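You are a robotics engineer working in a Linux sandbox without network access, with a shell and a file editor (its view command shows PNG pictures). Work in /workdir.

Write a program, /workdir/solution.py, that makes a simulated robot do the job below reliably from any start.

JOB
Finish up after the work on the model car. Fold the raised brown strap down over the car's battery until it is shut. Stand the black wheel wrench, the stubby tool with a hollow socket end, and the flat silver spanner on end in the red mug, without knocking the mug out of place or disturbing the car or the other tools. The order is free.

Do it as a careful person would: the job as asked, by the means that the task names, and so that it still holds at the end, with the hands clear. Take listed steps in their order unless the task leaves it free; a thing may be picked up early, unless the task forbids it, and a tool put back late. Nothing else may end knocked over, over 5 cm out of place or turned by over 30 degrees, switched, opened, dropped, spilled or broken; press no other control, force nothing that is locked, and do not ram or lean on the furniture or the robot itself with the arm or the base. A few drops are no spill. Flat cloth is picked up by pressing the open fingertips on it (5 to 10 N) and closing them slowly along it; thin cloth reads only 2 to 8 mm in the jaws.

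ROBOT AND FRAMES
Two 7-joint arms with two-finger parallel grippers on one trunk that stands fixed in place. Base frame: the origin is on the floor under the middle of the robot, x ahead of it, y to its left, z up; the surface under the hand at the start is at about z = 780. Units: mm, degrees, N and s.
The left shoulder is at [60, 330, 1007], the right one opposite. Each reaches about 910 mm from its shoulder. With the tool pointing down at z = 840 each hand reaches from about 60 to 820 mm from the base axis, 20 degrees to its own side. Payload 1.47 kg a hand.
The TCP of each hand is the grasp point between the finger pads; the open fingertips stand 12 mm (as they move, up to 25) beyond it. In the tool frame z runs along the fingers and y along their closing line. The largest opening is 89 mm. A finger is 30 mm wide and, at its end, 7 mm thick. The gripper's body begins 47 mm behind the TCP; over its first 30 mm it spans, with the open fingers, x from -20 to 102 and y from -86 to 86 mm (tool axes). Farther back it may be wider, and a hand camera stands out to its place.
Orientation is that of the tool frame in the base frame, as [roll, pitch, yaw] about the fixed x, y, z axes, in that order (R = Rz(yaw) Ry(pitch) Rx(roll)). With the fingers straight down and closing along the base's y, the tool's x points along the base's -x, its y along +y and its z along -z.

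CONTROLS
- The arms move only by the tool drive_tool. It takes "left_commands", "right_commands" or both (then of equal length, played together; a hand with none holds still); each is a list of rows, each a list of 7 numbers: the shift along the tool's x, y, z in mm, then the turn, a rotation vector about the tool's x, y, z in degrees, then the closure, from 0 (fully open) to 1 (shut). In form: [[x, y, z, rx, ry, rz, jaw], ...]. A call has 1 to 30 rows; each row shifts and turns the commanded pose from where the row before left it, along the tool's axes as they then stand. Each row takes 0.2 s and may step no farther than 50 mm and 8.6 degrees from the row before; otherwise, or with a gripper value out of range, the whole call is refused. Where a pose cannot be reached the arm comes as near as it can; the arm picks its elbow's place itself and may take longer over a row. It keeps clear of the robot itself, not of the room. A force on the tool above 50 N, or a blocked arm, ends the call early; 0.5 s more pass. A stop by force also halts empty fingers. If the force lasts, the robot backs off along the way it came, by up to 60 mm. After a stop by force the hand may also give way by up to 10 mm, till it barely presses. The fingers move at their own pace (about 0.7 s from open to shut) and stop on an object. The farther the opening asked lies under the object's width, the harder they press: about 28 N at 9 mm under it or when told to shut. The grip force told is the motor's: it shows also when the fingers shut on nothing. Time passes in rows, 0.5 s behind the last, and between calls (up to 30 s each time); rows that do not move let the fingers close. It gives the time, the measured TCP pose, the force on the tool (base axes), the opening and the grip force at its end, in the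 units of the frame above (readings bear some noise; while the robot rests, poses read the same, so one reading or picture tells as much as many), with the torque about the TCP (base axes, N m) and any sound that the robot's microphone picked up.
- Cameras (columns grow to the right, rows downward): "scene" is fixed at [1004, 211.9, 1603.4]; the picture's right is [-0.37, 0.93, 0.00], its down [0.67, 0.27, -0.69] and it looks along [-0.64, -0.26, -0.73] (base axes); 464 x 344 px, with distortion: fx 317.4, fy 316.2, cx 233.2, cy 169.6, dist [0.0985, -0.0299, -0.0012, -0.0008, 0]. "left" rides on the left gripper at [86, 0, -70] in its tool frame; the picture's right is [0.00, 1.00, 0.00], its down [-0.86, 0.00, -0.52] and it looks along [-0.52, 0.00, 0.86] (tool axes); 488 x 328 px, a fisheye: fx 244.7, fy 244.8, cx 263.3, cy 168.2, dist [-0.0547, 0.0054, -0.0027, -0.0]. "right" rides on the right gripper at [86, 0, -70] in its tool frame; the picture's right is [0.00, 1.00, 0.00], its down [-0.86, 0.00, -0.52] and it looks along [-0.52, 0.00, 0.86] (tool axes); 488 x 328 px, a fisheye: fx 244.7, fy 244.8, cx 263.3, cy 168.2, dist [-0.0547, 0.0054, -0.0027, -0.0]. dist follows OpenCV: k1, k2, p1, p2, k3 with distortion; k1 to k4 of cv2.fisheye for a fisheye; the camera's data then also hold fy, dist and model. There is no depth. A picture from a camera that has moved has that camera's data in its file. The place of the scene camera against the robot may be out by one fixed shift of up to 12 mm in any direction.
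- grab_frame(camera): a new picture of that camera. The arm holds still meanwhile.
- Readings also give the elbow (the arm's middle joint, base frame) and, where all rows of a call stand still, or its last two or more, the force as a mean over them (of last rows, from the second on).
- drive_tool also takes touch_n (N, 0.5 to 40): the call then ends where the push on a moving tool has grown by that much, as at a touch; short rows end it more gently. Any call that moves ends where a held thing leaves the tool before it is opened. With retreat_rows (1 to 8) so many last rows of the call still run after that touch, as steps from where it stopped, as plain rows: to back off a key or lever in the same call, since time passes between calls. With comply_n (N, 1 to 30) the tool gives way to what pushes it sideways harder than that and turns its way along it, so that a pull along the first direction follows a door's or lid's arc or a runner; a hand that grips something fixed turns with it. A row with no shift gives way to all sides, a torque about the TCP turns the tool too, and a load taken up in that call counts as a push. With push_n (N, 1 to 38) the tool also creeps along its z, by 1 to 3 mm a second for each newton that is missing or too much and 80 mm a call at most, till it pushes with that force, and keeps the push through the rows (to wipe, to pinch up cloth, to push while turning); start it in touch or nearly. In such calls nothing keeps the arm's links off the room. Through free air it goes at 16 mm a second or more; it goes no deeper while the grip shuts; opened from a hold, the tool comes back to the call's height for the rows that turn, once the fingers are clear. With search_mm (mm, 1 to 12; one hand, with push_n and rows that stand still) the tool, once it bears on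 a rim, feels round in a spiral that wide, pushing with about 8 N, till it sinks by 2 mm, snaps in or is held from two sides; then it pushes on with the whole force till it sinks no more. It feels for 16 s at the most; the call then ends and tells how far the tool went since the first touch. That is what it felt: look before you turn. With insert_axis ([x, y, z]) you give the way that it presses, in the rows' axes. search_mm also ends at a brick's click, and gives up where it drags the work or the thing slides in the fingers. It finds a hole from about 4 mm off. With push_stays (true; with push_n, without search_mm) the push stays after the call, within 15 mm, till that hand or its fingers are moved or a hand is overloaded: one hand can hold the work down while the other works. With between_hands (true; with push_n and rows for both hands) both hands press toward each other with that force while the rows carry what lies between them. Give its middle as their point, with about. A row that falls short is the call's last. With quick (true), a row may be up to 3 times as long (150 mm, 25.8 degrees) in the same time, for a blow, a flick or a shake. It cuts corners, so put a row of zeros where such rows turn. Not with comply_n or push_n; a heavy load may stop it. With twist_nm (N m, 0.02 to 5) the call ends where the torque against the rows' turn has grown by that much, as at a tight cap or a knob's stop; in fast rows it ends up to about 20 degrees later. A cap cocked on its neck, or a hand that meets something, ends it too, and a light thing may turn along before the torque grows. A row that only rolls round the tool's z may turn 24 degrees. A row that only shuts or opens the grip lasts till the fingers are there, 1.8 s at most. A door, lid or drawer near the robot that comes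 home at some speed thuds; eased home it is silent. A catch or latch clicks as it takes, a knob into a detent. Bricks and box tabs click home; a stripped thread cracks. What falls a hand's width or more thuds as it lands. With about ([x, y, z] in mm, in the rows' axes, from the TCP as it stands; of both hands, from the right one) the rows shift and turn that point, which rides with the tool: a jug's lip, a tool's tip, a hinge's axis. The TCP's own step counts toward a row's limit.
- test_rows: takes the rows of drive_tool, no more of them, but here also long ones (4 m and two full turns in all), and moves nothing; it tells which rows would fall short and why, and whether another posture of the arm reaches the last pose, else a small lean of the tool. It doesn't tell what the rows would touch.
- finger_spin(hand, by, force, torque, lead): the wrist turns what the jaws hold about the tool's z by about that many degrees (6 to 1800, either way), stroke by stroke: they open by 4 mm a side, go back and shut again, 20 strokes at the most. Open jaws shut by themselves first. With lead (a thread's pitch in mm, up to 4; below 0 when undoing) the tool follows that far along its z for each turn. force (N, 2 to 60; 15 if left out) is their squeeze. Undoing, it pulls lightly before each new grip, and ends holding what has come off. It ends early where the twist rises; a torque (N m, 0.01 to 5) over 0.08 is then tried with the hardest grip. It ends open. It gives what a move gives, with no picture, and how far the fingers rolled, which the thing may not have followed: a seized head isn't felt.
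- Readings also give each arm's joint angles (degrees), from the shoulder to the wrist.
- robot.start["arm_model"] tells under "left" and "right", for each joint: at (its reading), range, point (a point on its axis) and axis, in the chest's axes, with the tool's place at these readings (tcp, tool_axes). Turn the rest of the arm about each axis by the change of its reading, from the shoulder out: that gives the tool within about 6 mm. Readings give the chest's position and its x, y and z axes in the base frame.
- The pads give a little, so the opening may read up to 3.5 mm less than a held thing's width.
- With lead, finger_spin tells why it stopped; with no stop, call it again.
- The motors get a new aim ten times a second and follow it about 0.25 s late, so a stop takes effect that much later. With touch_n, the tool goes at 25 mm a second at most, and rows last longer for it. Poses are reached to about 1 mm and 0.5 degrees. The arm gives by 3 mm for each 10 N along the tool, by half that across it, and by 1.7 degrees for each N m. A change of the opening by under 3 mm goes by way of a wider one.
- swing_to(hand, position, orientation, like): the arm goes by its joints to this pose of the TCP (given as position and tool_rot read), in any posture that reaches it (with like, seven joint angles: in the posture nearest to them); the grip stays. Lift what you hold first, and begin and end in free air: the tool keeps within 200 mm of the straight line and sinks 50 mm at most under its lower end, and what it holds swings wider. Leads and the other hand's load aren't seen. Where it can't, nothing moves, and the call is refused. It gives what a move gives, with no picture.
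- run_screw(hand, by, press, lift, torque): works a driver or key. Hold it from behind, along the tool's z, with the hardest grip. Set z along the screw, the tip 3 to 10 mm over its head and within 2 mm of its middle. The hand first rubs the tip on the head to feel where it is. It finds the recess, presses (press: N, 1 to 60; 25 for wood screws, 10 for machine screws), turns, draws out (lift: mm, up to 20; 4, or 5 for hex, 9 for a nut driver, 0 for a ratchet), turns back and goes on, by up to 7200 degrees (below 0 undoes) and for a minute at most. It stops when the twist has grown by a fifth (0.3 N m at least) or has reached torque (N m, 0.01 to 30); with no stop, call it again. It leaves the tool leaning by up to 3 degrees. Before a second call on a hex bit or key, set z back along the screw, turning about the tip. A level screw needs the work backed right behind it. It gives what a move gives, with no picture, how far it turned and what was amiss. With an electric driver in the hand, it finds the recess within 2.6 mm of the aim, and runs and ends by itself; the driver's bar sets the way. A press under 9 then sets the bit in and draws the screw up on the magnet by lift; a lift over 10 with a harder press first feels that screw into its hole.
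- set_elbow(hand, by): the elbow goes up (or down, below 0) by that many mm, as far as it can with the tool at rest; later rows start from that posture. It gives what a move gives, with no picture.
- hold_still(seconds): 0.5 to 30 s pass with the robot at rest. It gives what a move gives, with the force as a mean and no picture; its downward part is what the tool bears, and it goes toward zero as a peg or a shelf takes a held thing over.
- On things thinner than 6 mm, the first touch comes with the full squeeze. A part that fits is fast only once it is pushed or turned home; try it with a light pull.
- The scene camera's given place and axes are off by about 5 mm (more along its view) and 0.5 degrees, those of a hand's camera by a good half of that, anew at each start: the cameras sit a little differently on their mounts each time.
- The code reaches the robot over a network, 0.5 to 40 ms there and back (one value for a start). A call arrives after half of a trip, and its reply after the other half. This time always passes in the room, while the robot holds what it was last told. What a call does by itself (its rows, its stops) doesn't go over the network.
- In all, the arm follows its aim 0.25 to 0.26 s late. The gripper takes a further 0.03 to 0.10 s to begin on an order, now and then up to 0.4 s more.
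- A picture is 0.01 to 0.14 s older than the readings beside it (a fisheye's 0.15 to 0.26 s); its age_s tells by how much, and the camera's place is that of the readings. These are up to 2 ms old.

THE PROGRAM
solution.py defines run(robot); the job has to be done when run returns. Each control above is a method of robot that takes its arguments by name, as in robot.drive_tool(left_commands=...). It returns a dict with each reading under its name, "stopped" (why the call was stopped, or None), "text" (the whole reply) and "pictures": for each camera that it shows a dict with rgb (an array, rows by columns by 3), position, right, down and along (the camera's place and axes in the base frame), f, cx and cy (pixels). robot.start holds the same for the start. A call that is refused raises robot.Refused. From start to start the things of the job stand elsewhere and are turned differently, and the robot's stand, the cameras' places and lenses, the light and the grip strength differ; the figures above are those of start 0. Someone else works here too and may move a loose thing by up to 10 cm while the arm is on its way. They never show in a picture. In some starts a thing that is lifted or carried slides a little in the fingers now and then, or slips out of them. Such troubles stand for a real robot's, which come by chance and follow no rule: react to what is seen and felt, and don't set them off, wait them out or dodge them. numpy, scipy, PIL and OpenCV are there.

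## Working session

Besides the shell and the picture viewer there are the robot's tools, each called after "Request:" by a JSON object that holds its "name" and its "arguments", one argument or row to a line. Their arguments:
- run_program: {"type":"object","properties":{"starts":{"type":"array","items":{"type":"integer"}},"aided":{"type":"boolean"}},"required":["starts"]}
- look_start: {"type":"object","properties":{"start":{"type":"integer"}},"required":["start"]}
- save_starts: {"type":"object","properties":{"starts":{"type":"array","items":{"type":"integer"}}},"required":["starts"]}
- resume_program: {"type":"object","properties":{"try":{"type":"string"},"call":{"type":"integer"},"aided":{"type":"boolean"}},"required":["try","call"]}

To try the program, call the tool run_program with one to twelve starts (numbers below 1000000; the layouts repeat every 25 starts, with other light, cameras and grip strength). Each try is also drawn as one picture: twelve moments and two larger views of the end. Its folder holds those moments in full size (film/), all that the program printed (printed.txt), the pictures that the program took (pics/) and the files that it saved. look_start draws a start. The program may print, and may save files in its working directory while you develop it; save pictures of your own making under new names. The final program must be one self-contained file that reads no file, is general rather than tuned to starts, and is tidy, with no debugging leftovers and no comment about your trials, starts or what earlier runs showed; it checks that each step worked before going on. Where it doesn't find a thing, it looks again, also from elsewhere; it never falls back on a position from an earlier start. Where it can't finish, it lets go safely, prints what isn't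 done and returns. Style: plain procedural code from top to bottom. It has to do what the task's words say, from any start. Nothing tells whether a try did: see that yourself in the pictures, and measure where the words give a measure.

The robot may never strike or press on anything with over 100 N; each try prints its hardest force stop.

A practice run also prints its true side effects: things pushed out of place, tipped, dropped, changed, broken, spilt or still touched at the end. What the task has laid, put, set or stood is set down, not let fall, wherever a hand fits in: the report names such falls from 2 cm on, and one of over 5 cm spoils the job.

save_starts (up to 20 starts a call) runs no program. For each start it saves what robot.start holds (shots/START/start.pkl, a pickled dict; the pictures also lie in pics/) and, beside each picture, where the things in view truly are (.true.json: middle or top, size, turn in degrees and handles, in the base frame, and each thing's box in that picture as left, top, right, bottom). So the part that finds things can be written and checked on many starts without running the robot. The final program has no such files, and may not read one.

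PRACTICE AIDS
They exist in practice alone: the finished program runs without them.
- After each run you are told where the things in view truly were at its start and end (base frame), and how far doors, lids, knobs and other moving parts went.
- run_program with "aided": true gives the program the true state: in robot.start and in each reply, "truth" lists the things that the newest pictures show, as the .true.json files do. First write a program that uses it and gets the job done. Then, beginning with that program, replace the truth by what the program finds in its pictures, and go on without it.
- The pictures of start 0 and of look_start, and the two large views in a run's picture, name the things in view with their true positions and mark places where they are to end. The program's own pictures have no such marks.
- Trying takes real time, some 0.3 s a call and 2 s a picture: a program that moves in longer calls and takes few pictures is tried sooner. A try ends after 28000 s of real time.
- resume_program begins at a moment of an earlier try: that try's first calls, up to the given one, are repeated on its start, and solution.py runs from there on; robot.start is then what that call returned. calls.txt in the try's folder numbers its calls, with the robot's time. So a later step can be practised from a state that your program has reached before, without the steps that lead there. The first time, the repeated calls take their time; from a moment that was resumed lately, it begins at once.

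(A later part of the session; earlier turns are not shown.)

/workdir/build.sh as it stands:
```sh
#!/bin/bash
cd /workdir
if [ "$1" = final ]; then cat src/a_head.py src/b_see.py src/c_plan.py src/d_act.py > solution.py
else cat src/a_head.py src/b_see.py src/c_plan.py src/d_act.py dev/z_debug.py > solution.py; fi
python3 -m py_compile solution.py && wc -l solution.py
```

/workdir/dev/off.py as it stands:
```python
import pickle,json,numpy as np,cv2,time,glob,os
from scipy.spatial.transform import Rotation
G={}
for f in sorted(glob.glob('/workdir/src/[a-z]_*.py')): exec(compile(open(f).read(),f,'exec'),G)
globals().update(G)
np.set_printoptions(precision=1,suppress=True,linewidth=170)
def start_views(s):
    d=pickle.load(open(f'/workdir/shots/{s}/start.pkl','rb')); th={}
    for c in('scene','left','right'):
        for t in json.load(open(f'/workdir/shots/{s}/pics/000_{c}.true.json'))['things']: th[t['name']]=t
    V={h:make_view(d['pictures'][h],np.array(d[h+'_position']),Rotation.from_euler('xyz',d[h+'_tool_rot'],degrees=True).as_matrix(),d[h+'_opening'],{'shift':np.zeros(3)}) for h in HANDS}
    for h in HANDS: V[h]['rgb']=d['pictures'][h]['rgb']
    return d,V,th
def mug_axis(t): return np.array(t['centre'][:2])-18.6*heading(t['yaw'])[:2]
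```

```bash
cd /workdir && sed -n 336,385p src/d_act.py; ./build.sh; cat dev/t5.py; cat dev/vv.py
```

```text
        if plan_stand(job, plan["hand"], plan["held"], job["scene"]["lying"][name]):
            return plan
    raise Setback(f"no way to grip the {name} is free")


def approach_tool(job, name):
    """Bring a hand over the tool, leaning along it, until what it sees from there agrees with its plan."""
    scene = job["scene"]
    plan = choose_grip(job, name, np.zeros((0, 4)))
    for _ in range(5):
        hand, end, place = plan["hand"], plan["held"]["end"], scene["lying"][name]
        swing(job, hand, raised(grip_pose(plan["held"], place), LOOK_LIFT), plan["joints"])
        set_fingers(job, hand, FULL_OPENING)
        view = look(job, hand)
        moved = note_tool(job, view, name, area_round(place, 140), place[3])
        if moved is None:
            del scene["lying"][name]
            raise Setback(f"the {name} is no longer where it was")
        note_mug(job, view, area_round(scene["mug"], 120))
        clutter = find_clutter(view, name, scene["lying"][name])
        plan = choose_grip(job, name, clutter)
        if (plan["hand"], plan["held"]["end"]) == (hand, end) and moved < 30:
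            pose = grip_pose(plan["held"], scene["lying"][name])
            if can_follow(job, hand, [raised(pose, 60), pose, raised(pose, 120)]):
                return plan
            job["setbacks"].append((name, hand, end))
            plan = choose_grip(job, name, clutter)
    raise Setback(f"no arm gets at the {name}")


def take_tool(job, name):
    """Grip the lying tool near one end and lift it; gives the hand that holds it."""
    scene, plan = job["scene"], approach_tool(job, name)
    hand, held, level = plan["hand"], plan["held"], scene["lying"][name][3]
    set_fingers(job, hand, plan["opening"])
    for height, touch in ((70, None), (32, 4.0)):
        if drive(job, hand, [raised(grip_pose(held, scene["lying"][name]), height)], touch=touch):
            raise Setback(f"the hand met something over the {name}")
        moved = note_tool(job, look(job, hand), name, area_round(scene["lying"][name], 110), level)
        if moved is None or moved > 12:
            raise Setback(f"the {name} has moved")
    pose = grip_pose(held, scene["lying"][name])
    if drive(job, hand, [raised(pose, 6)], mm=4.0, touch=3.0):
        raise Setback(f"the fingers met something beside the {name}")
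    if drive(job, hand, [raised(pose, -10 if level == BENCH else -2)], mm=0.8, touch=3.0):
        drive(job, hand, [raised(pose_of(job, hand), 0.2 + fingertip(GRIP_WIDTH[name]) - fingertip(plan["opening"]))])
    elif level == BENCH:
        raise Setback("the fingertips did not find the bench")
    set_fingers(job, hand, 0.0)
    fit, rating = fit_held(look(job, hand), held, np.arange(-40.0, 21.0), [0.0])
1664 solution.py
from off import *
import sys,types
def make_job(s):
    d,V,th=start_views(s)
    job={'robot':types.SimpleNamespace(start=d),'reading':d,'models':{h:arm_model(d,h) for h in HANDS},'held':dict.fromkeys(HANDS),'last hand':'right','setbacks':[],'last seen':{},
      "cameras": {hand: {"shift": np.zeros(3), "rating": SEEN["fingers"]} for hand in HANDS},
      'scene':{"car": None, "mug": None, "handle free": None, "far side": None, "lying": {}, "standing": {}}}
    survey(job); return job,th
if __name__=='__main__':
  for s in range(int(sys.argv[1]),25,2):
    t0=time.time(); job,th=make_job(s); sc=job['scene']; t1=time.time()
    o=f'{s:2d} '
    for n,tn in(('wrench','wheel wrench'),('spanner','spanner')):
        o+=f'{n[0]} '+(f"{np.linalg.norm(sc['lying'][n][:2]-th[tn]['centre'][:2]):.0f},{wrap(sc['lying'][n][2]-th[tn]['yaw']):.0f} " if n in sc['lying'] else 'NONE ')
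    hw=HANDLE_WAYS[~sc['handle free']]
    o+=f"m {np.linalg.norm(sc['mug']-mug_axis(th['mug'])):.0f} h{len(hw)}:{np.abs(wrap(hw-th['mug']['yaw'])).min() if len(hw) else 999:.0f} "
    pl=plan_strap(job,60.); o+=f"| strap {len(pl)} "+(f"{pl[0]['hand'][0]} {pl[0]['way'][0][3]:.0f} {pl[0]['way'][0][4]:.0f} {pl[0]['merit']:.1f}" if pl else '')
    choose_far_side(job)
    for n in LENGTH:
        pl=plan_grips(job,n,np.zeros((0,4))); o+=f' | {n[0]} {len(pl)} {len({(p["hand"],p["held"]["end"]) for p in pl})}'
        if pl:
            p=pl[0]; st=plan_stand(job,p['hand'],p['held'],sc['lying'][n]); o+=f" {p['hand'][0]}{p['held']['end']:+d} {p['held']['fit'][3]:.0f} {p['merit']:.1f} st {len(st)}"
            if st:
                sp=best_spot(sc,p['held'],st[0][0]); o+=f' {st[0][0]:.0f} {st[0][1]:.1f} {sp[0]}'
                sc['standing'][n]=np.array([[*sp[0],789],[*sp[0],913.]]); del sc['lying'][n]
    print(o,'%.0fs %.0fs'%(t1-t0,time.time()-t1),flush=True)
from off import *
import sys
def load(run,n):
    d=pickle.load(open(glob.glob(f'/workdir/runs/{run}*')[0]+f'/v{n:03d}.pkl','rb')); v=d['view']
    pic=dict(v,rgb=d['rgb'],right=v['axes'][:,0],down=v['axes'][:,1],along=v['axes'][:,2])
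    V=make_view(pic,v['tcp'],v['tool_axes'],d['opening'],{'shift':np.zeros(3),'cast':v['cast'] if 'cast' in v else d['camera']['cast']}); V['rgb']=d['rgb']
    return V,d
def draw(im,V,pts,col,S,closed=False,dots=False):
    uv=(project(V,np.asarray(pts,float))+.5)*S-.5
    if dots:
        for p in uv: cv2.circle(im,tuple(np.round(p).astype(int).tolist()),1,col,-1)
    else: cv2.polylines(im,[np.round(uv*8).astype(np.int32)],closed,col,1,cv2.LINE_AA,3)
def base(V,S=2,gain=True):
    im=np.asarray(V['rgb']).astype(np.float32)
    if gain: im=255*(im/255)**0.7
    return cv2.resize(im.astype(np.uint8),None,fx=S,fy=S,interpolation=cv2.INTER_CUBIC)
def draw_mug(im,V,c,col,S):
    a=heading(np.arange(0,360,10.))
    draw(im,V,at_height(c,MUG_RIM)+MUG_RADIUS*a,col,S,True,True); draw(im,V,at_height(c,MUG_RIM)+MUG_INSIDE*a,col,S,True,True)
def draw_tool(im,V,name,centre,axis,flat,col,S):
    o=OUTLINE[name]; p=centre+o[:,:1]*axis
    if name=='wrench': flat=unit(np.cross(axis,unit(p-V['position'])))
    draw(im,V,p+o[:,1:2]*flat,col,S,dots=True)
def draw_held(im,V,held,fit,col,S):
    tip,ax=fit[:3],held_axis(fit); R=V['tool_axes']
    draw_tool(im,V,held['name'],V['tcp']+R@(tip-ax*LENGTH[held['name']]/2),held['end']*R@ax,R[:,1],col,S)
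def sheet(ims,cols,out='/workdir/view/a.png'):
    while len(ims)%cols: ims.append(np.zeros_like(ims[0]))
    cv2.imwrite(out,np.vstack([np.hstack(ims[i:i+cols]) for i in range(0,len(ims),cols)])[...,::-1])
if __name__=='__main__':
    run=sys.argv[1]; S=float(sys.argv[2]); ims=[]
    for n in map(int,sys.argv[3:]):
        V,d=load(run,n); im=base(V,S)
        if d['scene']['mug'] is not None and os.environ.get('O','1')=='1': draw_mug(im,V,mug_axis(d['truth']['mug']) if 'mug' in d['truth'] else d['scene']['mug'],(0,255,0),S)
        if d['held'] and os.environ.get('O','1')=='1': draw_held(im,V,d['held'],d['held']['fit'],(255,255,0),S)
        cv2.putText(im,str(n),(5,20),0,.7,(255,255,0),2); ims.append(im)
    sheet(ims,2 if S>1.2 else 3)
```

Request:
{"name": "run_program", "arguments": {
  "starts": [0,1,2],
  "aided": true
}}

```text
start 0: the program ran to its end; ended at 410 s after 215 calls; force stops 0; side effects: none; picture: runs/008_start0/film.png
truly, at the start (base frame, mm): wheel wrench middle [413.0, -136.0, 793.0], turned 171.0 degrees; mug middle [231.0, 15.0, 827.0], turned 82.0 degrees; car stand middle [742.0, 34.0, 818.0], turned -90.0 degrees; spanner middle [428.0, 19.0, 784.0], turned -107.0 degrees; left battery strap middle [703.0, -58.0, 953.0], turned to 60.0 degrees (shut 0.0, open 100.0); rear left body pad middle [650.0, -184.0, 955.0], turned to -0.0 degrees (shut -12.0, open 12.0); rear left wheel middle [622.0, -126.0, 880.0], turned -90.0 degrees; rear left tyre warmer middle [621.0, -126.0, 879.0], turned -90.0 degrees; front left wheel middle [622.0, 204.0, 880.0], turned -90.0 degrees; front left tyre warmer middle [622.0, 204.0, 879.0], turned -90.0 degrees; front left steering knuckle middle [632.0, 204.0,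 882.0], turned to 0.0 degrees (shut -18.0, open 18.0); marker pen middle [290.0, 230.0, 789.0], turned -90.0 degrees
truly, at the end (base frame, mm): wheel wrench middle [238.0, 1.0, 850.0], turned 10.0 degrees; mug middle [232.0, 15.0, 827.0], turned 82.0 degrees; car stand middle [742.0, 34.0, 818.0], turned -90.0 degrees; spanner middle [427.0, 18.0, 784.0], turned -107.0 degrees; left battery strap middle [704.0, -15.0, 881.0], turned to -0.0 degrees (shut 0.0, open 100.0)
truly, parts that move: left battery strap turns from 0 (shut) to 100 (open) degrees: 60 at the start, -0 to 60 on the way, -0 at the end; rear left body pad turns from -12 (shut) to 12 (open) degrees: -0 at the start, -0 to -0 on the way, -0 at the end; front left steering knuckle turns from -18 (shut) to 18 (open) degrees: 0 at the start, 0 to 0 on the way, 0 at the end; motor fan rotor turns from 0 (shut) to 360 (open) degrees: 0 at the start, 0 to 0 on the way, 0 at the end; front left wheel hub turns from 0 (shut) to 360 (open) degrees: -0 at the start, -0 to -0 on the way, -0 at the end; rear right body pad turns from -12 (shut) to 12 (open) degrees: -0 at the start, -0 to -0 on the way, -0 at the end; right battery strap turns from 0 (shut) to 100 (open) degrees: -0 at the start, -0 to -0 on the way, -0 at the end; middle body pad turns from -4 (shut) to 44 (open) degrees: -0 at the start, -0 to -0 on the way, -0 at the end
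 -4.5 1013.8   15.   -45.7]  F [0.3, -0.2, -0.6] op 15.2
[195   360s]   v64 mug [228.  -4.] r=0.47 err [-1.4 -0.6] 0.0s
[195   360s]   v64 held spanner d=[ 2.8 -0.3  1.1 -0.1] reach 127 r=0.52 err(tool) [ 2.  -0.8 -1.3] tilt 92 true(tool) [14.7  0.8 50.9] 1.0s
[195   360s]   spot [-22.  -8.] lean 12 worth 5.2
[196   364s] drive left -> [229.6  -5.1 965.6  15.  -45.8]  F [-0.2, -0.1, -1.0] op 15.2
[197   364s]   v65 mug [228.5  -3.5] r=0.53 err [-0.9 -0.1] 0.0s
[198   368s] drive left -> [251.3   0.8 929.   15.  -55.7] told [255.9   2.  920.7  15.  -57.8] TOUCH F [0.5, 0.0, 0.3] op 15.2
The spanner did not go into the mug as planned; looking again.
[199   370s] drive left -> [ 253.4    1.3 1031.6   15.2  -57.4]  F [0.1, 0.5, -0.1] op 14.9
Spanner: the spanner does not go into the mug
[201   376s] drive left -> [412.6 -25.2 928.7  72.4  44.2]  F [0.1, 0.0, 0.1] op 15.2
[202   378s] drive left -> [412.6 -25.2 853.7  72.4  44.2]  F [0.0, 0.1, -1.3] op 15.2
[203   383s] drive left -> [412.6 -25.2 808.4  72.4  44.2] told [412.6 -25.2 800.7  72.4  44.2] TOUCH F [-0.8, 0.0, -0.3] op 14.7
[204   384s] fingers left 40.0 -> 40.1
[205   386s] drive left -> [412.6 -25.2 848.4  72.4  44.2]  F [-1.2, 0.3, 0.0] op 40.1
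[206   388s] drive left -> [ 412.6  -25.2 1075.    72.4   44.2]  F [0.2, 0.2, -0.4] op 40.1
[207   390s] swing left -> [ 228.5  -32.8 1083.6   90.    12. ] q [ 48.7  -6.   18.1 102.5  -3.1  94.3 156.5]
[208   391s] fingers left 89.0 -> 88.2
[210   393s] drive left -> [ 387.6   59.  1051.    90.   -10. ]  F [-0.4, 0.5, -0.9] op 88.2
[212   395s] drive left -> [  69.4   59.  1051.    90.   -10. ]  F [0.2, -1.1, 0.1] op 88.2
[213   395s]   v66 mug [228.2  -3. ] r=0.56 err [-1.2  0.4] 0.2s
[213   395s]   v67 mug [230.   -4.5] r=0.53 err [ 0.6 -1.1] 0.0s
[213   395s]   v68 mug [227.5  -3.8] r=0.54 err [-1.9 -0.3] 0.0s
[213   395s]   v66 standing wrench foot [-6. -8.] lean 20 to 22 r=0.47 err [ 4.2 -3.8 -2.9] tilt 114 1.8s
[213   395s]   v66 find wrench [177.2 -49.5  90.8 875. ] r=0.24 err [-60.8 -50.5] 80.8 0.3s
[213   395s]   v66 standing spanner foot [-25.5 -21. ] lean 35 to 39 r=0.31 err [-185.8  -10.9   75.4] tilt 1 6.7s
[213   395s]   v66 find spanner [184.2 -51.  263.3 875. ] r=0.27 err [-242.8  -69. ] 10.3 0.9s
[214   406s] drive left -> [  69.4   59.  1075.    90.   -10. ]  F [0.8, -0.1, 0.3] op 88.2
[215   410s] swing left -> [ 250.  580. 1180.  170.    0.] q [-52.1 -27.   -0.4 107.2   0.   99.8 117.7]
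The strap is shut and both tools stand in the mug.

start 1: the program ran to its end; ended at 202 s after 105 calls; force stops 0; side effects: none; picture: runs/008_start1/film.png
truly, at the start (base frame, mm): wheel wrench middle [383.0, -315.0, 793.0], turned -97.0 degrees; mug middle [247.0, -137.0, 827.0], turned -36.0 degrees; car stand middle [742.0, 84.0, 818.0], turned -90.0 degrees; spanner middle [361.0, 25.0, 784.0], turned 84.0 degrees; left battery strap middle [704.0, -8.0, 953.0], turned to 60.0 degrees (shut 0.0, open 100.0); rear left body pad middle [650.0, -134.0, 955.0], turned to -0.0 degrees (shut -12.0, open 12.0); front left wheel middle [622.0, 254.0, 880.0], turned -90.0 degrees; rear left wheel middle [622.0, -76.0, 880.0], turned -90.0 degrees; front left tyre warmer middle [622.0, 254.0, 879.0], turned -90.0 degrees; front left steering knuckle middle [632.0, 254.0, 882.0], turned to 0.0 degrees (shut -18.0, open 18.0); rear left tyre warmer middle [621.0, -76.0, 879.0], turned -90.0 degrees
truly, at the end (base frame, mm): wheel wrench middle [224.0, -139.0, 850.0], turned -11.0 degrees; mug middle [247.0, -137.0, 827.0], turned -36.0 degrees; car stand middle [742.0, 84.0, 818.0], turned -90.0 degrees; spanner middle [254.0, -103.0, 871.0], turned 37.0 degrees; left battery strap middle [704.0, 35.0, 881.0], turned to -0.0 degrees (shut 0.0, open 100.0)
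truly, parts that move: left battery strap turns from 0 (shut) to 100 (open) degrees: 60 at the start, -0 to 60 on the way, -0 at the end; rear left body pad turns from -12 (shut) to 12 (open) degrees: -0 at the start, -0 to -0 on the way, -0 at the end; front left steering knuckle turns from -18 (shut) to 18 (open) degrees: 0 at the start, 0 to 0 on the way, 0 at the end; motor fan rotor turns from 0 (shut) to 360 (open) degrees: 0 at the start, 0 to 0 on the way, -0 at the end; front left wheel hub turns from 0 (shut) to 360 (open) degrees: -0 at the start, -0 to -0 on the way, -0 at the end; rear right body pad turns from -12 (shut) to 12 (open) degrees: -0 at the start, -0 to -0 on the way, -0 at the end; right battery strap turns from 0 (shut) to 100 (open) degrees: -0 at the start, -0 to -0 on the way, -0 at the end; middle body pad turns from -4 (shut) to 44 (open) degrees: -0 at the start, -0 to -0 on the way, -0 at the end
 [15.5  0.8 51.5] 1.0s
[ 84   154s]   v23 mug [ 231.2 -123.8] r=0.55 err [-0.7  2.3] 0.2s
[ 84   154s]   spot [12. 12.] lean 7 worth 6.0
[ 86   158s] drive left -> [ 260.4  -94.6 1065.8   45.   -45. ]  F [-0.2, 0.2, 0.5] op 15.3
[ 87   158s]   v24 held spanner d=[ 2.8 -0.3 -2.3 -1.5] reach 126 r=0.55 err(tool) [ 1.2 -1.1 -2.7] tilt 89 true(tool) [15.3  0.8 51.6] 1.8s
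[ 88   163s] drive left -> [ 260.5  -94.9 1015.7   45.   -46.5]  F [-0.3, -1.0, -1.0] op 15.3
[ 89   163s]   v25 mug [ 232.  -125.8] r=0.63 err [0.  0.3] 0.0s
[ 89   163s]   v25 held spanner d=[ 0.3  0.  -1.  -0.7] reach 126 r=0.57 err(tool) [ 0.7 -1.3 -2.6] tilt 91 true(tool) [15.5  1.  51.4] 1.0s
[ 89   163s]   spot [12. 12.] lean 7 worth 6.0
[ 90   167s] drive left -> [260.5 -94.9 964.7  45.  -46.5]  F [0.8, -0.2, -0.2] op 15.3
[ 91   167s]   v26 mug [ 230.8 -127. ] r=0.49 err [-1.2 -0.9] 0.0s
[ 92   171s] drive left -> [271.5 -83.9 923.9  45.  -53.3]  F [0.1, -0.4, -0.8] op 15.3
[ 93   174s] drive left -> [271.5 -83.9 916.4  45.  -53.3] told [271.5 -83.9 901.9  45.  -53.3] TOUCH F [0.1, -0.2, 0.0] op 15.3
[ 94   175s] fingers left 40.0 -> 40.5
[ 95   177s] drive left -> [308.3 -47.1 955.3  45.  -53.3]  F [0.2, 0.3, 0.4] op 40.0
[ 96   178s] drive left -> [ 308.3  -47.1 1075.    45.   -53.3]  F [0.3, 1.1, 0.2] op 40.4
[ 97   181s] swing left -> [ 210.3 -144.7 1083.6   45.    12. ] q [ 73.5   9.6   4.4  85.6 -10.7  91.5 123. ]
[ 98   182s] fingers left 89.0 -> 89.0
[100   184s] drive left -> [ 387.8 -192.2 1051.    45.   -10. ]  F [-0.6, 0.0, -0.5] op 89.0
[102   186s] drive left -> [ 162.8   32.8 1051.    45.   -10. ]  F [0.3, -0.1, 0.4] op 89.0
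[103   186s]   v27 mug [ 231.5 -126.5] r=0.54 err [-0.5 -0.4] 0.2s
[103   186s]   v28 mug [ 227.8 -126.5] r=0.45 err [-4.2 -0.4] 0.0s
[103   186s]   v29 mug [ 231.2 -127.8] r=0.53 err [-0.7 -1.7] 0.0s
[103   186s]   v27 standing wrench foot [ -6.2 -21.8] lean 5 to 108 r=0.49 err [-0.3 -4.3  0.8] tilt 90 1.6s
[103   186s]   v27 find wrench [ 251.5 -100.5  232.2  875. ] r=0.23 err [27.5 38.5] -116.9 0.4s
[103   186s]   v27 standing spanner foot [-19. -14.] lean 9 to 50 r=0.34 err [-33.1 -27.6   3. ] tilt 108 7.5s
[103   186s]   v27 find spanner [ 191.  -164.   262.8  875. ] r=0.26 err [-63. -61.] -134.2 1.0s
[104   199s] drive left -> [ 162.8   32.8 1075.    45.   -10. ]  F [0.3, 0.2, 0.4] op 89.0
[105   202s] swing left -> [ 250.  580. 1180.  170.    0.] q [-52.1 -26.9  -0.6 107.1   0.  100.  117.6]
The strap is shut and both tools stand in the mug.

start 2: the program ran to its end; ended at 306 s after 150 calls; force stops 0; side effects: none; picture: runs/008_start2/film.png
truly, at the start (base frame, mm): wheel wrench middle [250.0, -278.0, 793.0], turned -40.0 degrees; mug middle [344.0, -26.0, 827.0], turned 77.0 degrees; car stand middle [742.0, 34.0, 818.0], turned -90.0 degrees; spanner middle [407.0, 224.0, 784.0], turned -133.0 degrees; left battery strap middle [703.0, -58.0, 953.0], turned to 60.0 degrees (shut 0.0, open 100.0); rear left body pad middle [650.0, -184.0, 955.0], turned to -0.0 degrees (shut -12.0, open 12.0); front left wheel middle [622.0, 204.0, 880.0], turned -90.0 degrees; rear left wheel middle [622.0, -126.0, 880.0], turned -90.0 degrees; front left tyre warmer middle [622.0, 204.0, 879.0], turned -90.0 degrees; front left steering knuckle middle [632.0, 204.0, 882.0], turned to 0.0 degrees (shut -18.0, open 18.0); rear left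 tyre warmer middle [621.0, -126.0, 879.0], turned -90.0 degrees
truly, at the end (base frame, mm): wheel wrench middle [250.0, -278.0, 793.0], turned -40.0 degrees; mug middle [344.0, -26.0, 827.0], turned 77.0 degrees; car stand middle [742.0, 34.0, 818.0], turned -90.0 degrees; spanner middle [355.0, -26.0, 860.0], turned 32.0 degrees; left battery strap middle [704.0, -15.0, 881.0], turned to -0.0 degrees (shut 0.0, open 100.0)
truly, parts that move: left battery strap turns from 0 (shut) to 100 (open) degrees: 60 at the start, -0 to 60 on the way, -0 at the end; rear left body pad turns from -12 (shut) to 12 (open) degrees: -0 at the start, -0 to -0 on the way, -0 at the end; front left steering knuckle turns from -18 (shut) to 18 (open) degrees: 0 at the start, 0 to 0 on the way, 0 at the end; motor fan rotor turns from 0 (shut) to 360 (open) degrees: 0 at the start, 0 to 0 on the way, -0 at the end; front left wheel hub turns from 0 (shut) to 360 (open) degrees: -0 at the start, -0 to -0 on the way, -0 at the end; rear right body pad turns from -12 (shut) to 12 (open) degrees: -0 at the start, -0 to -0 on the way, -0 at the end; right battery strap turns from 0 (shut) to 100 (open) degrees: -0 at the start, -0 to -0 on the way, -0 at the end; middle body pad turns from -4 (shut) to 44 (open) degrees: -0 at the start, -0 to -0 on the way, -0 at the end
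.0)] 1.1s
[124   261s] drive left -> [ 363.2 -144.9 1019.4   30.   -10. ]  F [-0.4, 0.4, 0.1] op 15.2
[125   261s]   v34 held spanner d=[ 1.3  0.9 -1.2 -0.8] reach 128 r=0.59 err(tool) [ 1.5  1.4 -0.2] tilt 125 true(tool) [15.6 -0.5 50.8] 1.2s
[125   261s]   v34 mug [338.4 -43.3] r=0.51 err [-1.4  0.8] 0.3s
[125   261s]   spot [-20.   2.] lean 12 worth 4.9
[127   266s] drive left -> [ 339.4  -29.2 1029.9   30.   -45. ]  F [-0.4, -0.9, -0.7] op 15.2
[128   266s]   v35 held spanner d=[ 1.8  1.2 -2.4 -0.8] reach 127 r=0.49 err(tool) [ 2.5  2.3 -1.2] tilt 91 true(tool) [15.2 -1.1 50.7] 1.2s
[129   268s] drive left -> [ 337.8  -28.7 1017.2   30.   -45.8]  F [-0.4, 0.3, -0.5] op 15.2
[130   268s]   v36 mug [339.9 -44.8] r=0.36 err [ 0.1 -0.7] 0.0s
[130   268s]   v36 held spanner d=[ 0.4 -0.3 -1.5 -0.7] reach 127 r=0.51 err(tool) [ 1.3  2.  -2.2] tilt 90 true(tool) [16.1 -1.2 50.9] 1.1s
[130   268s]   spot [-20.   2.] lean 12 worth 4.9
[131   273s] drive left -> [337.8 -28.7 966.2  30.  -45.8]  F [-0.7, 0.2, -0.6] op 15.2
[132   273s]   v37 mug [339.6 -45.3] r=0.43 err [-0.2 -1.2] 0.0s
[133   277s] drive left -> [361.5 -15.  921.4  30.  -57.8]  F [0.6, 0.3, -0.6] op 15.2
[134   280s] drive left -> [361.5 -15.  913.5  30.  -57.8] told [361.5 -15.  899.4  30.  -57.8] TOUCH F [0.4, -0.6, 0.2] op 15.2
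[135   282s] fingers left 40.0 -> 40.3
[136   284s] drive left -> [409.1  12.5 948.1  30.  -57.8]  F [1.6, 0.0, -0.7] op 40.3
[137   285s] drive left -> [ 409.1   12.5 1075.    30.   -57.8]  F [0.2, -0.1, -0.1] op 40.3
[138   287s] swing left -> [ 317.5  -22.4 1083.6  -45.    12. ] q [ 52.  -17.7   2.4 119.1  -1.1  66.9   9.8]
[139   288s] fingers left 89.0 -> 88.8
[141   290s] drive left -> [ 269.9 -199.8 1051.   -45.   -10. ]  F [0.5, -0.1, 0.6] op 88.8
[143   293s] drive left -> [ 494.9   25.2 1051.   -45.   -10. ]  F [0.5, -0.6, 0.1] op 88.8
[144   293s]   v38 mug [339.9 -43.6] r=0.60 err [0.1 0.6] 0.1s
[144   293s]   v39 mug [339.9 -41.6] r=0.58 err [0.1 2.6] 0.0s
[144   293s]   v40 mug [339.6 -43.8] r=0.41 err [-0.2  0.3] 0.0s
[144   293s]   v38 standing spanner foot [-25.  -8.] lean 33 to 32 r=0.43 err [-0.4 -0.8  1.1] tilt 55 7.9s
[144   293s]   v38 find spanner [382.4  -4.1  44.6 875. ] r=0.24 err [27.4 21.9] 12.7 0.8s
[145   303s] drive left -> [ 494.9   25.2 1075.   -45.   -10. ]  F [-0.3, -0.9, 0.6] op 88.8
[146   306s] swing left -> [ 250.  580. 1180.  170.    0.] q [-52.2 -27.1  -0.3 107.2  -0.2  99.8 117.5]
Not done: the wrench does not stand in the mug.
```

```bash
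cd /workdir && cut -c1-190 runs/008_start0/printed.txt | sed -n 1,135p
```

```text
[  0     0s]   v0 mug [231.5  -1.5] r=0.63 err [3.1 1.9] 0.9s
[  0     0s]   v0 mug [227.   -6.2] r=0.59 err [-1.4 -2.8] 0.8s
[  0     0s]   v0 find wrench [ 414.5 -134.5  171.   780. ] r=0.73 err [1.5 1.5] 0.0 1.2s
[  0     0s]   v0 find wrench [ 411.  -140.   171.5  780. ] r=0.76 err [-2. -4.] 0.5 1.0s
[  0     0s]   v0 find spanner [428.   18.  251.7 780. ] r=0.48 err [ 0. -1.] -1.4 1.2s
[  0     0s]   v0 find spanner [425.5  15.5 253.8 780. ] r=0.52 err [-2.5 -3.5] 0.9 1.2s
[  1    13s] swing left -> [ 250.  580. 1180.  170.    0.] q [-51.7 -27.   -0.8 107.2  -0.3  99.8 117.7]
[  2    15s] swing right -> [ 515.1  -40.1 1100.   179.9  -18. ] q [  37.3    0.3   -0.6   99.5  -11.5   66.4 -139.9]
[  2    15s] fingers right 89.0 -> 89.0
[  3    15s]   camera right [0. 0. 0.] r=0.45
[  4    16s] drive right -> [ 604.9 -120.3 1100.   179.9  -18. ]  F [-0.2, 1.4, -0.1] op 89.0
[  5    16s]   camera right [-0.2  1.9 -0.8] r=0.51
[  6    19s] drive right -> [ 605.2   39.7 1100.   179.9  -18. ]  F [-0.4, -0.1, 0.7] op 89.0
[  8    21s] drive right -> [ 515.2   39.9 1100.   179.9  -18. ]  F [0.5, 0.7, 0.2] op 89.0
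[  8    21s]   strap car [ 595.9 -128.     0.4] angle 60.5 r=0.50 err [-4.3 -1.3  0. ] now 60.0 0.3s
[  9    24s] swing right -> [ 580.1  -76.9 1123.9  192.4  -45. ] q [  26.5   -8.6    1.3  119.7  -24.    27.1 -147.2]
[ 11    25s] fingers right 0.0 -> 0.2
[ 12    27s] drive right -> [ 690.1  -76.1 1083.9  192.4  -45. ]  F [-0.3, -0.6, 0.5] op 0.2
[ 14    38s] drive right -> [689.6   2.1 924.4 192.4 -45. ]  F [-0.3, -0.1, -0.5] op 0.2
[ 15    43s]    HEARD click
[ 15    43s] drive right -> [689.6   2.8 911.5 192.4 -45. ] told [689.6   3.3 901.8 192.4 -45. ] TOUCH F [0.3, 0.0, 1.1] op 0.2
[ 16    45s] drive right -> [ 579.6    2.  1123.9  192.4  -45. ]  F [0.1, -0.3, -0.3] op 0.2
[ 17    46s] swing right -> [ 511.7  -41.6 1100.   180.4  -18. ] q [  41.7   -1.    -5.   101.   -11.5   65.6 -140.2]
[ 18    48s] fingers right 89.0 -> 88.8
[ 20    49s] drive right -> [ 602.2 -121.  1100.   180.4  -18. ]  F [-0.2, 1.1, 0.5] op 88.8
[ 22    51s] drive right -> [ 601.1   39.  1100.   180.4  -18. ]  F [-0.4, -1.1, 0.5] op 88.8
[ 24    52s] drive right -> [ 511.1   38.4 1100.   180.4  -18. ]  F [0.3, -0.3, -0.1] op 88.8
[ 24    52s]   strap car [ 601.1 -128.4    0.6] angle 0.5 r=0.71 err [ 0.8 -1.3  0. ] now -0.0 0.3s
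[ 24    52s]   stand [(0, 9.5), (30, 9.5), (15, 9.2), (330, 9.1), (345, 9.0)] 1.1s
[ 24    52s]   grip left end -1 fit [72.   0.  93.4 45. ] open 46.0 merit 5.3 1.5s
[ 25    60s] swing right -> [ 250. -580. 1180.  190.    0.] q [-51.8 -27.1  -0.6 107.2  -0.3  99.8 117.5]
[ 26    64s] swing left -> [ 361.2 -126.1 1068.2   -9.    45. ] q [ 60.3  -3.5   8.2 116.5 -49.5  52.8  86.1]
[ 26    64s] fingers left 89.0 -> 88.7
[ 27    64s]   camera left [ 2.4  1.3 -4.5] r=0.69
[ 27    64s]   v7 find wrench [ 412. -135.  171.  780.] r=0.78 err [-1.  1.] 0.0 0.5s
[ 27    64s]   v7 mug [ 111.5 -121.5] r=0.00 err [-116.9 -118.1] 0.0s
[ 27    64s]   stand [(0, 9.5), (30, 9.5), (15, 9.2), (330, 9.1), (345, 9.0)] 1.1s
[ 27    64s]   grip left end -1 fit [72.   0.  93.4 45. ] open 46.0 merit 5.3 1.5s
[ 29    68s] fingers left 46.0 -> 45.4
[ 30    69s] drive left -> [ 358.7 -126.6  878.2   -9.    45. ]  F [0.3, -0.3, 0.0] op 45.4
[ 31    69s]   v8 find wrench [ 412.  -136.5  171.   780. ] r=0.71 err [-1.  -0.5] 0.0 0.3s
[ 32    72s] drive left -> [ 358.7 -128.1  840.2   -9.    45. ]  F [0.5, -0.4, -0.7] op 45.4
[ 33    72s]   v9 find wrench [ 412.  -135.5  171.1  780. ] r=0.69 err [-1.   0.5] 0.1 0.3s
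[ 34    74s] drive left -> [ 358.7 -127.2  814.2   -8.9   45. ]  F [-0.2, -0.1, 0.2] op 45.4
[ 35    78s] drive left -> [ 358.7 -127.2  807.2   -8.9   45. ] told [ 358.7 -127.2  798.2  351.1   45. ] TOUCH F [0.5, 0.9, 0.0] op 45.4
[ 36    78s] drive left -> [ 358.7 -127.2  809.1   -8.9   45. ]  F [-0.1, -0.9, 0.8] op 45.4
[ 37    79s] fingers left 0.0 -> 26.0
[ 38    79s]   v10 held wrench d=[-0.3  0.9  0.6  0.8] reach 110 r=0.69 err(tool) [ 0.5  0.7 -1. ] tilt 1 true(tool) [27.3  0.2 49.9] 0.3s
[ 39    81s] drive left -> [ 358.7 -127.2  829.1   -8.9   45. ]  F [-0.1, -0.5, -0.4] op 26.0
[ 40    82s] drive left -> [ 358.7 -127.2  929.1   -8.9   45. ]  F [0.3, 0.4, -0.4] op 26.0
[ 40    82s]   stand [(0, 9.5), (30, 9.5), (15, 9.2), (330, 9.2), (345, 9.1)] 1.2s
[ 42    88s] drive left -> [ 201.7 -101.5  999.7    0.   -10. ]  F [-0.1, -0.1, -1.8] op 26.0
[ 43    88s]   v11 held wrench d=[-0.6  0.6  2.2  0.7] reach 111 r=0.66 err(tool) [0.  0.3 0.5] tilt 55 true(tool) [27.5  0.3 50.2] 0.6s
[ 43    88s]   v11 mug [227.2  -2.2] r=0.58 err [-1.2  1.2] 0.3s
[ 43    88s]   spot [-16.   0.] lean 0 worth 4.6
[ 45    92s] drive left -> [ 226.4   -2.2 1012.2    0.   -45. ]  F [-0.4, 0.7, -0.5] op 26.0
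[ 46    92s]   v12 held wrench d=[-0.6  0.6  2.2  1.4] reach 111 r=0.68 err(tool) [0.9 0.6 0.3] tilt 90 true(tool) [27.2  0.  49.8] 0.3s
[ 47    94s] drive left -> [ 226.4   -2.2 1000.2    0.   -45. ]  F [-0.2, 0.0, -1.3] op 26.0
[ 48    94s]   v13 mug [228.  -4.] r=0.50 err [-0.4 -0.6] 0.0s
[ 48    94s]   v13 held wrench d=[-0.1  0.6  2.2  1.4] reach 112 r=0.68 err(tool) [ 1.1  0.5 -0.6] tilt 90 true(tool) [27.5  0.1 50.8] 0.4s
[ 48    94s]   spot [-16.   0.] lean 0 worth 4.6
[ 49    98s] drive left -> [226.4  -2.2 949.2   0.  -45. ]  F [-0.4, -0.4, -1.9] op 26.0
[ 50    98s]   v14 mug [227.8  -3.2] r=0.46 err [-0.7  0.2] 0.0s
[ 51   101s] drive left -> [226.4  -2.2 912.2   0.  -45. ]  F [-0.6, -0.3, -1.5] op 26.0
[ 52   104s] drive left -> [226.4  -2.2 905.1   0.  -45. ] told [226.4  -2.2 890.2   0.  -45. ] TOUCH F [0.3, -0.1, 0.3] op 26.0
[ 53   105s] fingers left 40.0 -> 40.0
[ 54   107s] drive left -> [272.4  -2.2 951.1   0.  -45. ]  F [0.2, 0.3, 0.0] op 40.0
[ 55   108s] drive left -> [ 272.4   -2.2 1075.     0.   -45. ]  F [0.4, -0.1, -0.6] op 40.0
[ 56   110s] swing left -> [ 206.3   18.7 1083.6  -45.    12. ] q [ 62.3 -35.7   3.9 132.7  -1.8  71.7  21. ]
[ 57   112s] fingers left 89.0 -> 88.5
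Wrench: the left arm fell short of its way
[ 60   115s] drive left -> [ 165.8 -132.7 1075.   -45.    -7. ]  F [-0.5, -0.2, -0.2] op 88.5
[ 61   115s] drive left -> [ 165.8 -132.7 1075.   -45.    -7. ]  F [0.6, -0.2, -0.6] op 89.0
[ 62   117s] swing left -> [ 391.1 -114.6 1083.6  -45.    12. ] q [50.8  5.3  3.4 94.9 -2.3 68.2  9.7]
[ 62   117s] fingers left 89.0 -> 89.0
[ 63   117s]   v16 mug [233.  -3.] r=0.58 err [4.6 0.4] 0.2s
[ 63   117s]   v16 find wrench [ 173.  -337.5  268.1  780. ] r=0.41 err [ -38.  -334.5] 144.1 0.6s
[ 64   119s] swing left -> [ 400.  -230.4 1083.6  270.    12. ] q [ 67.5  32.1 -18.9  58.   17.5  82.1 -38.8]
[ 64   119s] fingers left 89.0 -> 89.0
[ 65   119s]   v17 mug [226.2  -4.5] r=0.25 err [-2.2 -1.1] 0.3s
[ 65   119s]   v17 find wrench [ 168.  -375.5   91.2  780. ] r=0.41 err [ -43.  -372.5] -32.8 0.9s
[ 66   123s] swing left -> [ 350.9   20.9 1083.6  225.    12. ] q [ 45.1 -10.3  -4.5 109.5  11.3  81.9 -96. ]
[ 66   123s] fingers left 89.0 -> 89.0
[ 67   123s]   v18 mug [227.8  -0.8] r=0.53 err [-0.7  2.7] 0.3s
[ 67   123s]   v18 find wrench [166.  215.  268.9 780. ] r=0.26 err [-45. 218.] 144.9 0.7s
[ 68   125s] swing left -> [ 560.    29.6 1083.6  270.    12. ] q [ 27.4  17.1  -0.8  77.9  11.   80.  -64.5]
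[ 68   125s] fingers left 89.0 -> 89.0
[ 69   125s]   v19 mug [766.8 136.5] r=0.13 err [538.3 139.9] 0.5s
[ 69   125s]   v19 find wrench [624.  234.  267.3 780. ] r=0.24 err [413. 237.] 143.3 0.6s
[ 70   131s] swing left -> [ 250.  580. 1180.  170.    0.] q [-52.3 -27.   -0.4 107.2  -0.1  99.9 117.4]
[ 71   132s] swing right -> [ 500.9 -499.1 1083.6  225.    12. ] q [-23.2   3.7   7.9  93.1 -10.9  89.3 120.7]
[ 71   132s] fingers right 89.0 -> 88.8
[ 72   132s]   camera right [-1.1  2.3 -1. ] r=0.61
[ 72   132s]   v20 mug [ 552.2 -397.2] r=0.16 err [ 323.8 -393.8] 0.3s
[ 72   132s]   v20 find wrench [ 566.5 -385.5   -0.7  780. ] r=0.44 err [ 355.5 -382.5] -124.7 0.7s
[ 73   137s] swing right -> [ 400.   230.4 1083.6   90.    12. ] q [ 39.8  33.   28.4  58.9  -9.9  80.5 -26.6]
[ 73   137s] fingers right 89.0 -> 88.8
[ 74   137s]   v21 mug [226.2  -3.2] r=0.26 err [-2.2  0.2] 0.3s
[ 74   137s]   v21 find wrench [166.5 377.  269.2 780. ] r=0.38 err [-44.5 380. ] 145.2 0.7s
[ 75   142s] swing right -> [ 250.  -490.4 1083.6  270.    12. ] q [-40.4 -51.8   5.9 140.1  -5.   84.6  53.5]
[ 75   142s] fingers right 89.0 -> 88.8
[ 76   142s]   camera right [-1.5  2.5 -1. ] r=0.63
[ 76   142s]   v22 mug [ 503.2 -400.2] r=0.12 err [ 274.8 -396.8] 0.2s
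[ 76   142s]   v22 find wrench [ 544.5 -382.   358.5  780. ] r=0.35 err [ 333.5 -379. ] -125.5 0.6s
[ 77   145s] swing right -> [ 250. -580. 1180.  190.    0.] q [-52.9 -26.8   0.  106.9   0.2  99.9 117.4]
[ 78   147s] swing left -> [ 500.9  499.1 1083.6  135.    12. ] q [-23.3   3.6   7.8  93.1 -10.8  89.6 120.1]
[ 78   147s] fingers left 89.0 -> 89.0
[ 79   147s]   v23 mug [644.2 501. ] r=0.12 err [415.8 504.4] 0.4s
[ 79   147s]   v23 find wrench [567.5 517.5 358.8 780. ] r=0.45 err [356.5 520.5] -125.2 0.7s
[ 80   150s] swing left -> [ 279.6  520.  1083.6  180.    12. ] q [-41.5 -28.3   4.5 123.1  -4.9  94.7 142.1]
[ 80   150s] fingers left 89.0 -> 88.3
[ 81   150s]   v24 mug [513.  473.8] r=0.18 err [284.6 477.2] 0.2s
[ 81   150s]   v24 find wrench [507.5 468.5 271.9 780. ] r=0.36 err [296.5 471.5] 147.9 0.5s
Wrench: the wrench was not found
[ 82   154s] swing left -> [ 206.8   20.2 1083.6  -45.    12. ] q [ 62.2 -36.    3.9 132.9  -2.   71.7  21. ]
[ 82   154s] fingers left 89.0 -> 88.7
Wrench: the left arm fell short of its way
[ 85   157s] drive left -> [ 164.6 -130.4 1075.   -45.1   -6.9]  F [-0.3, -0.4, -0.2] op 88.8
[ 86   158s] drive left -> [ 164.6 -130.4 1075.   -45.1   -6.9]  F [-0.4, 0.0, 1.1] op 88.8
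[ 87   159s] swing left -> [ 391.1 -114.6 1083.6  -45.    12. ] q [50.8  5.4  3.4 94.8 -2.3 68.3  9.8]
[ 87   159s] fingers left 89.0 -> 88.5
[ 88   159s]   v26 mug [232.2  -3.2] r=0.57 err [3.8 0.2] 0.2s
[ 88   159s]   v26 find wrench [ 173.  -336.   268.8  780. ] r=0.42 err [ -38. -333.] 144.8 0.7s
[ 89   162s] swing left -> [ 400.  -230.4 1083.6  270.    12. ] q [ 67.3  32.2 -18.7  57.8  17.5  82.2 -38.8]
[ 89   162s] fingers left 89.0 -> 88.5
[ 90   162s]   v27 mug [235.2 -29. ] r=0.21 err [  6.8 -25.6] 0.2s
[ 90   162s]   v27 find wrench [ 167.  -376.5   91.1  780. ] r=0.42 err [ -44.  -373.5] -32.9 0.7s
[ 91   166s] swing left -> [ 350.9   20.9 1083.6  225.    12. ] q [ 44.9 -10.4  -4.4 109.5  11.4  81.9 -96.1]
[ 91   166s] fingers left 89.0 -> 88.5
[ 92   166s]   v28 mug [228.2  -1. ] r=0.54 err [-0.2  2.4] 0.3s
[ 92   166s]   v28 find wrench [431.  -33.5 268.9 780. ] r=0.28 err [220.  -30.5] 144.9 0.9s
[ 93   169s] swing left -> [ 560.    29.6 1083.6  270.    12. ] q [ 27.   16.9  -0.3  78.3  10.9  79.8 -64.6]
[ 93   169s] fingers left 89.0 -> 88.7
[ 94   169s]   v29 mug [770.2 142.2] r=0.14 err [541.8 145.7] 0.4s
[ 94   169s]   v29 find wrench [627.5 273.  267.5 780. ] r=0.31 err [416.5 276. ] 143.5 0.9s
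```

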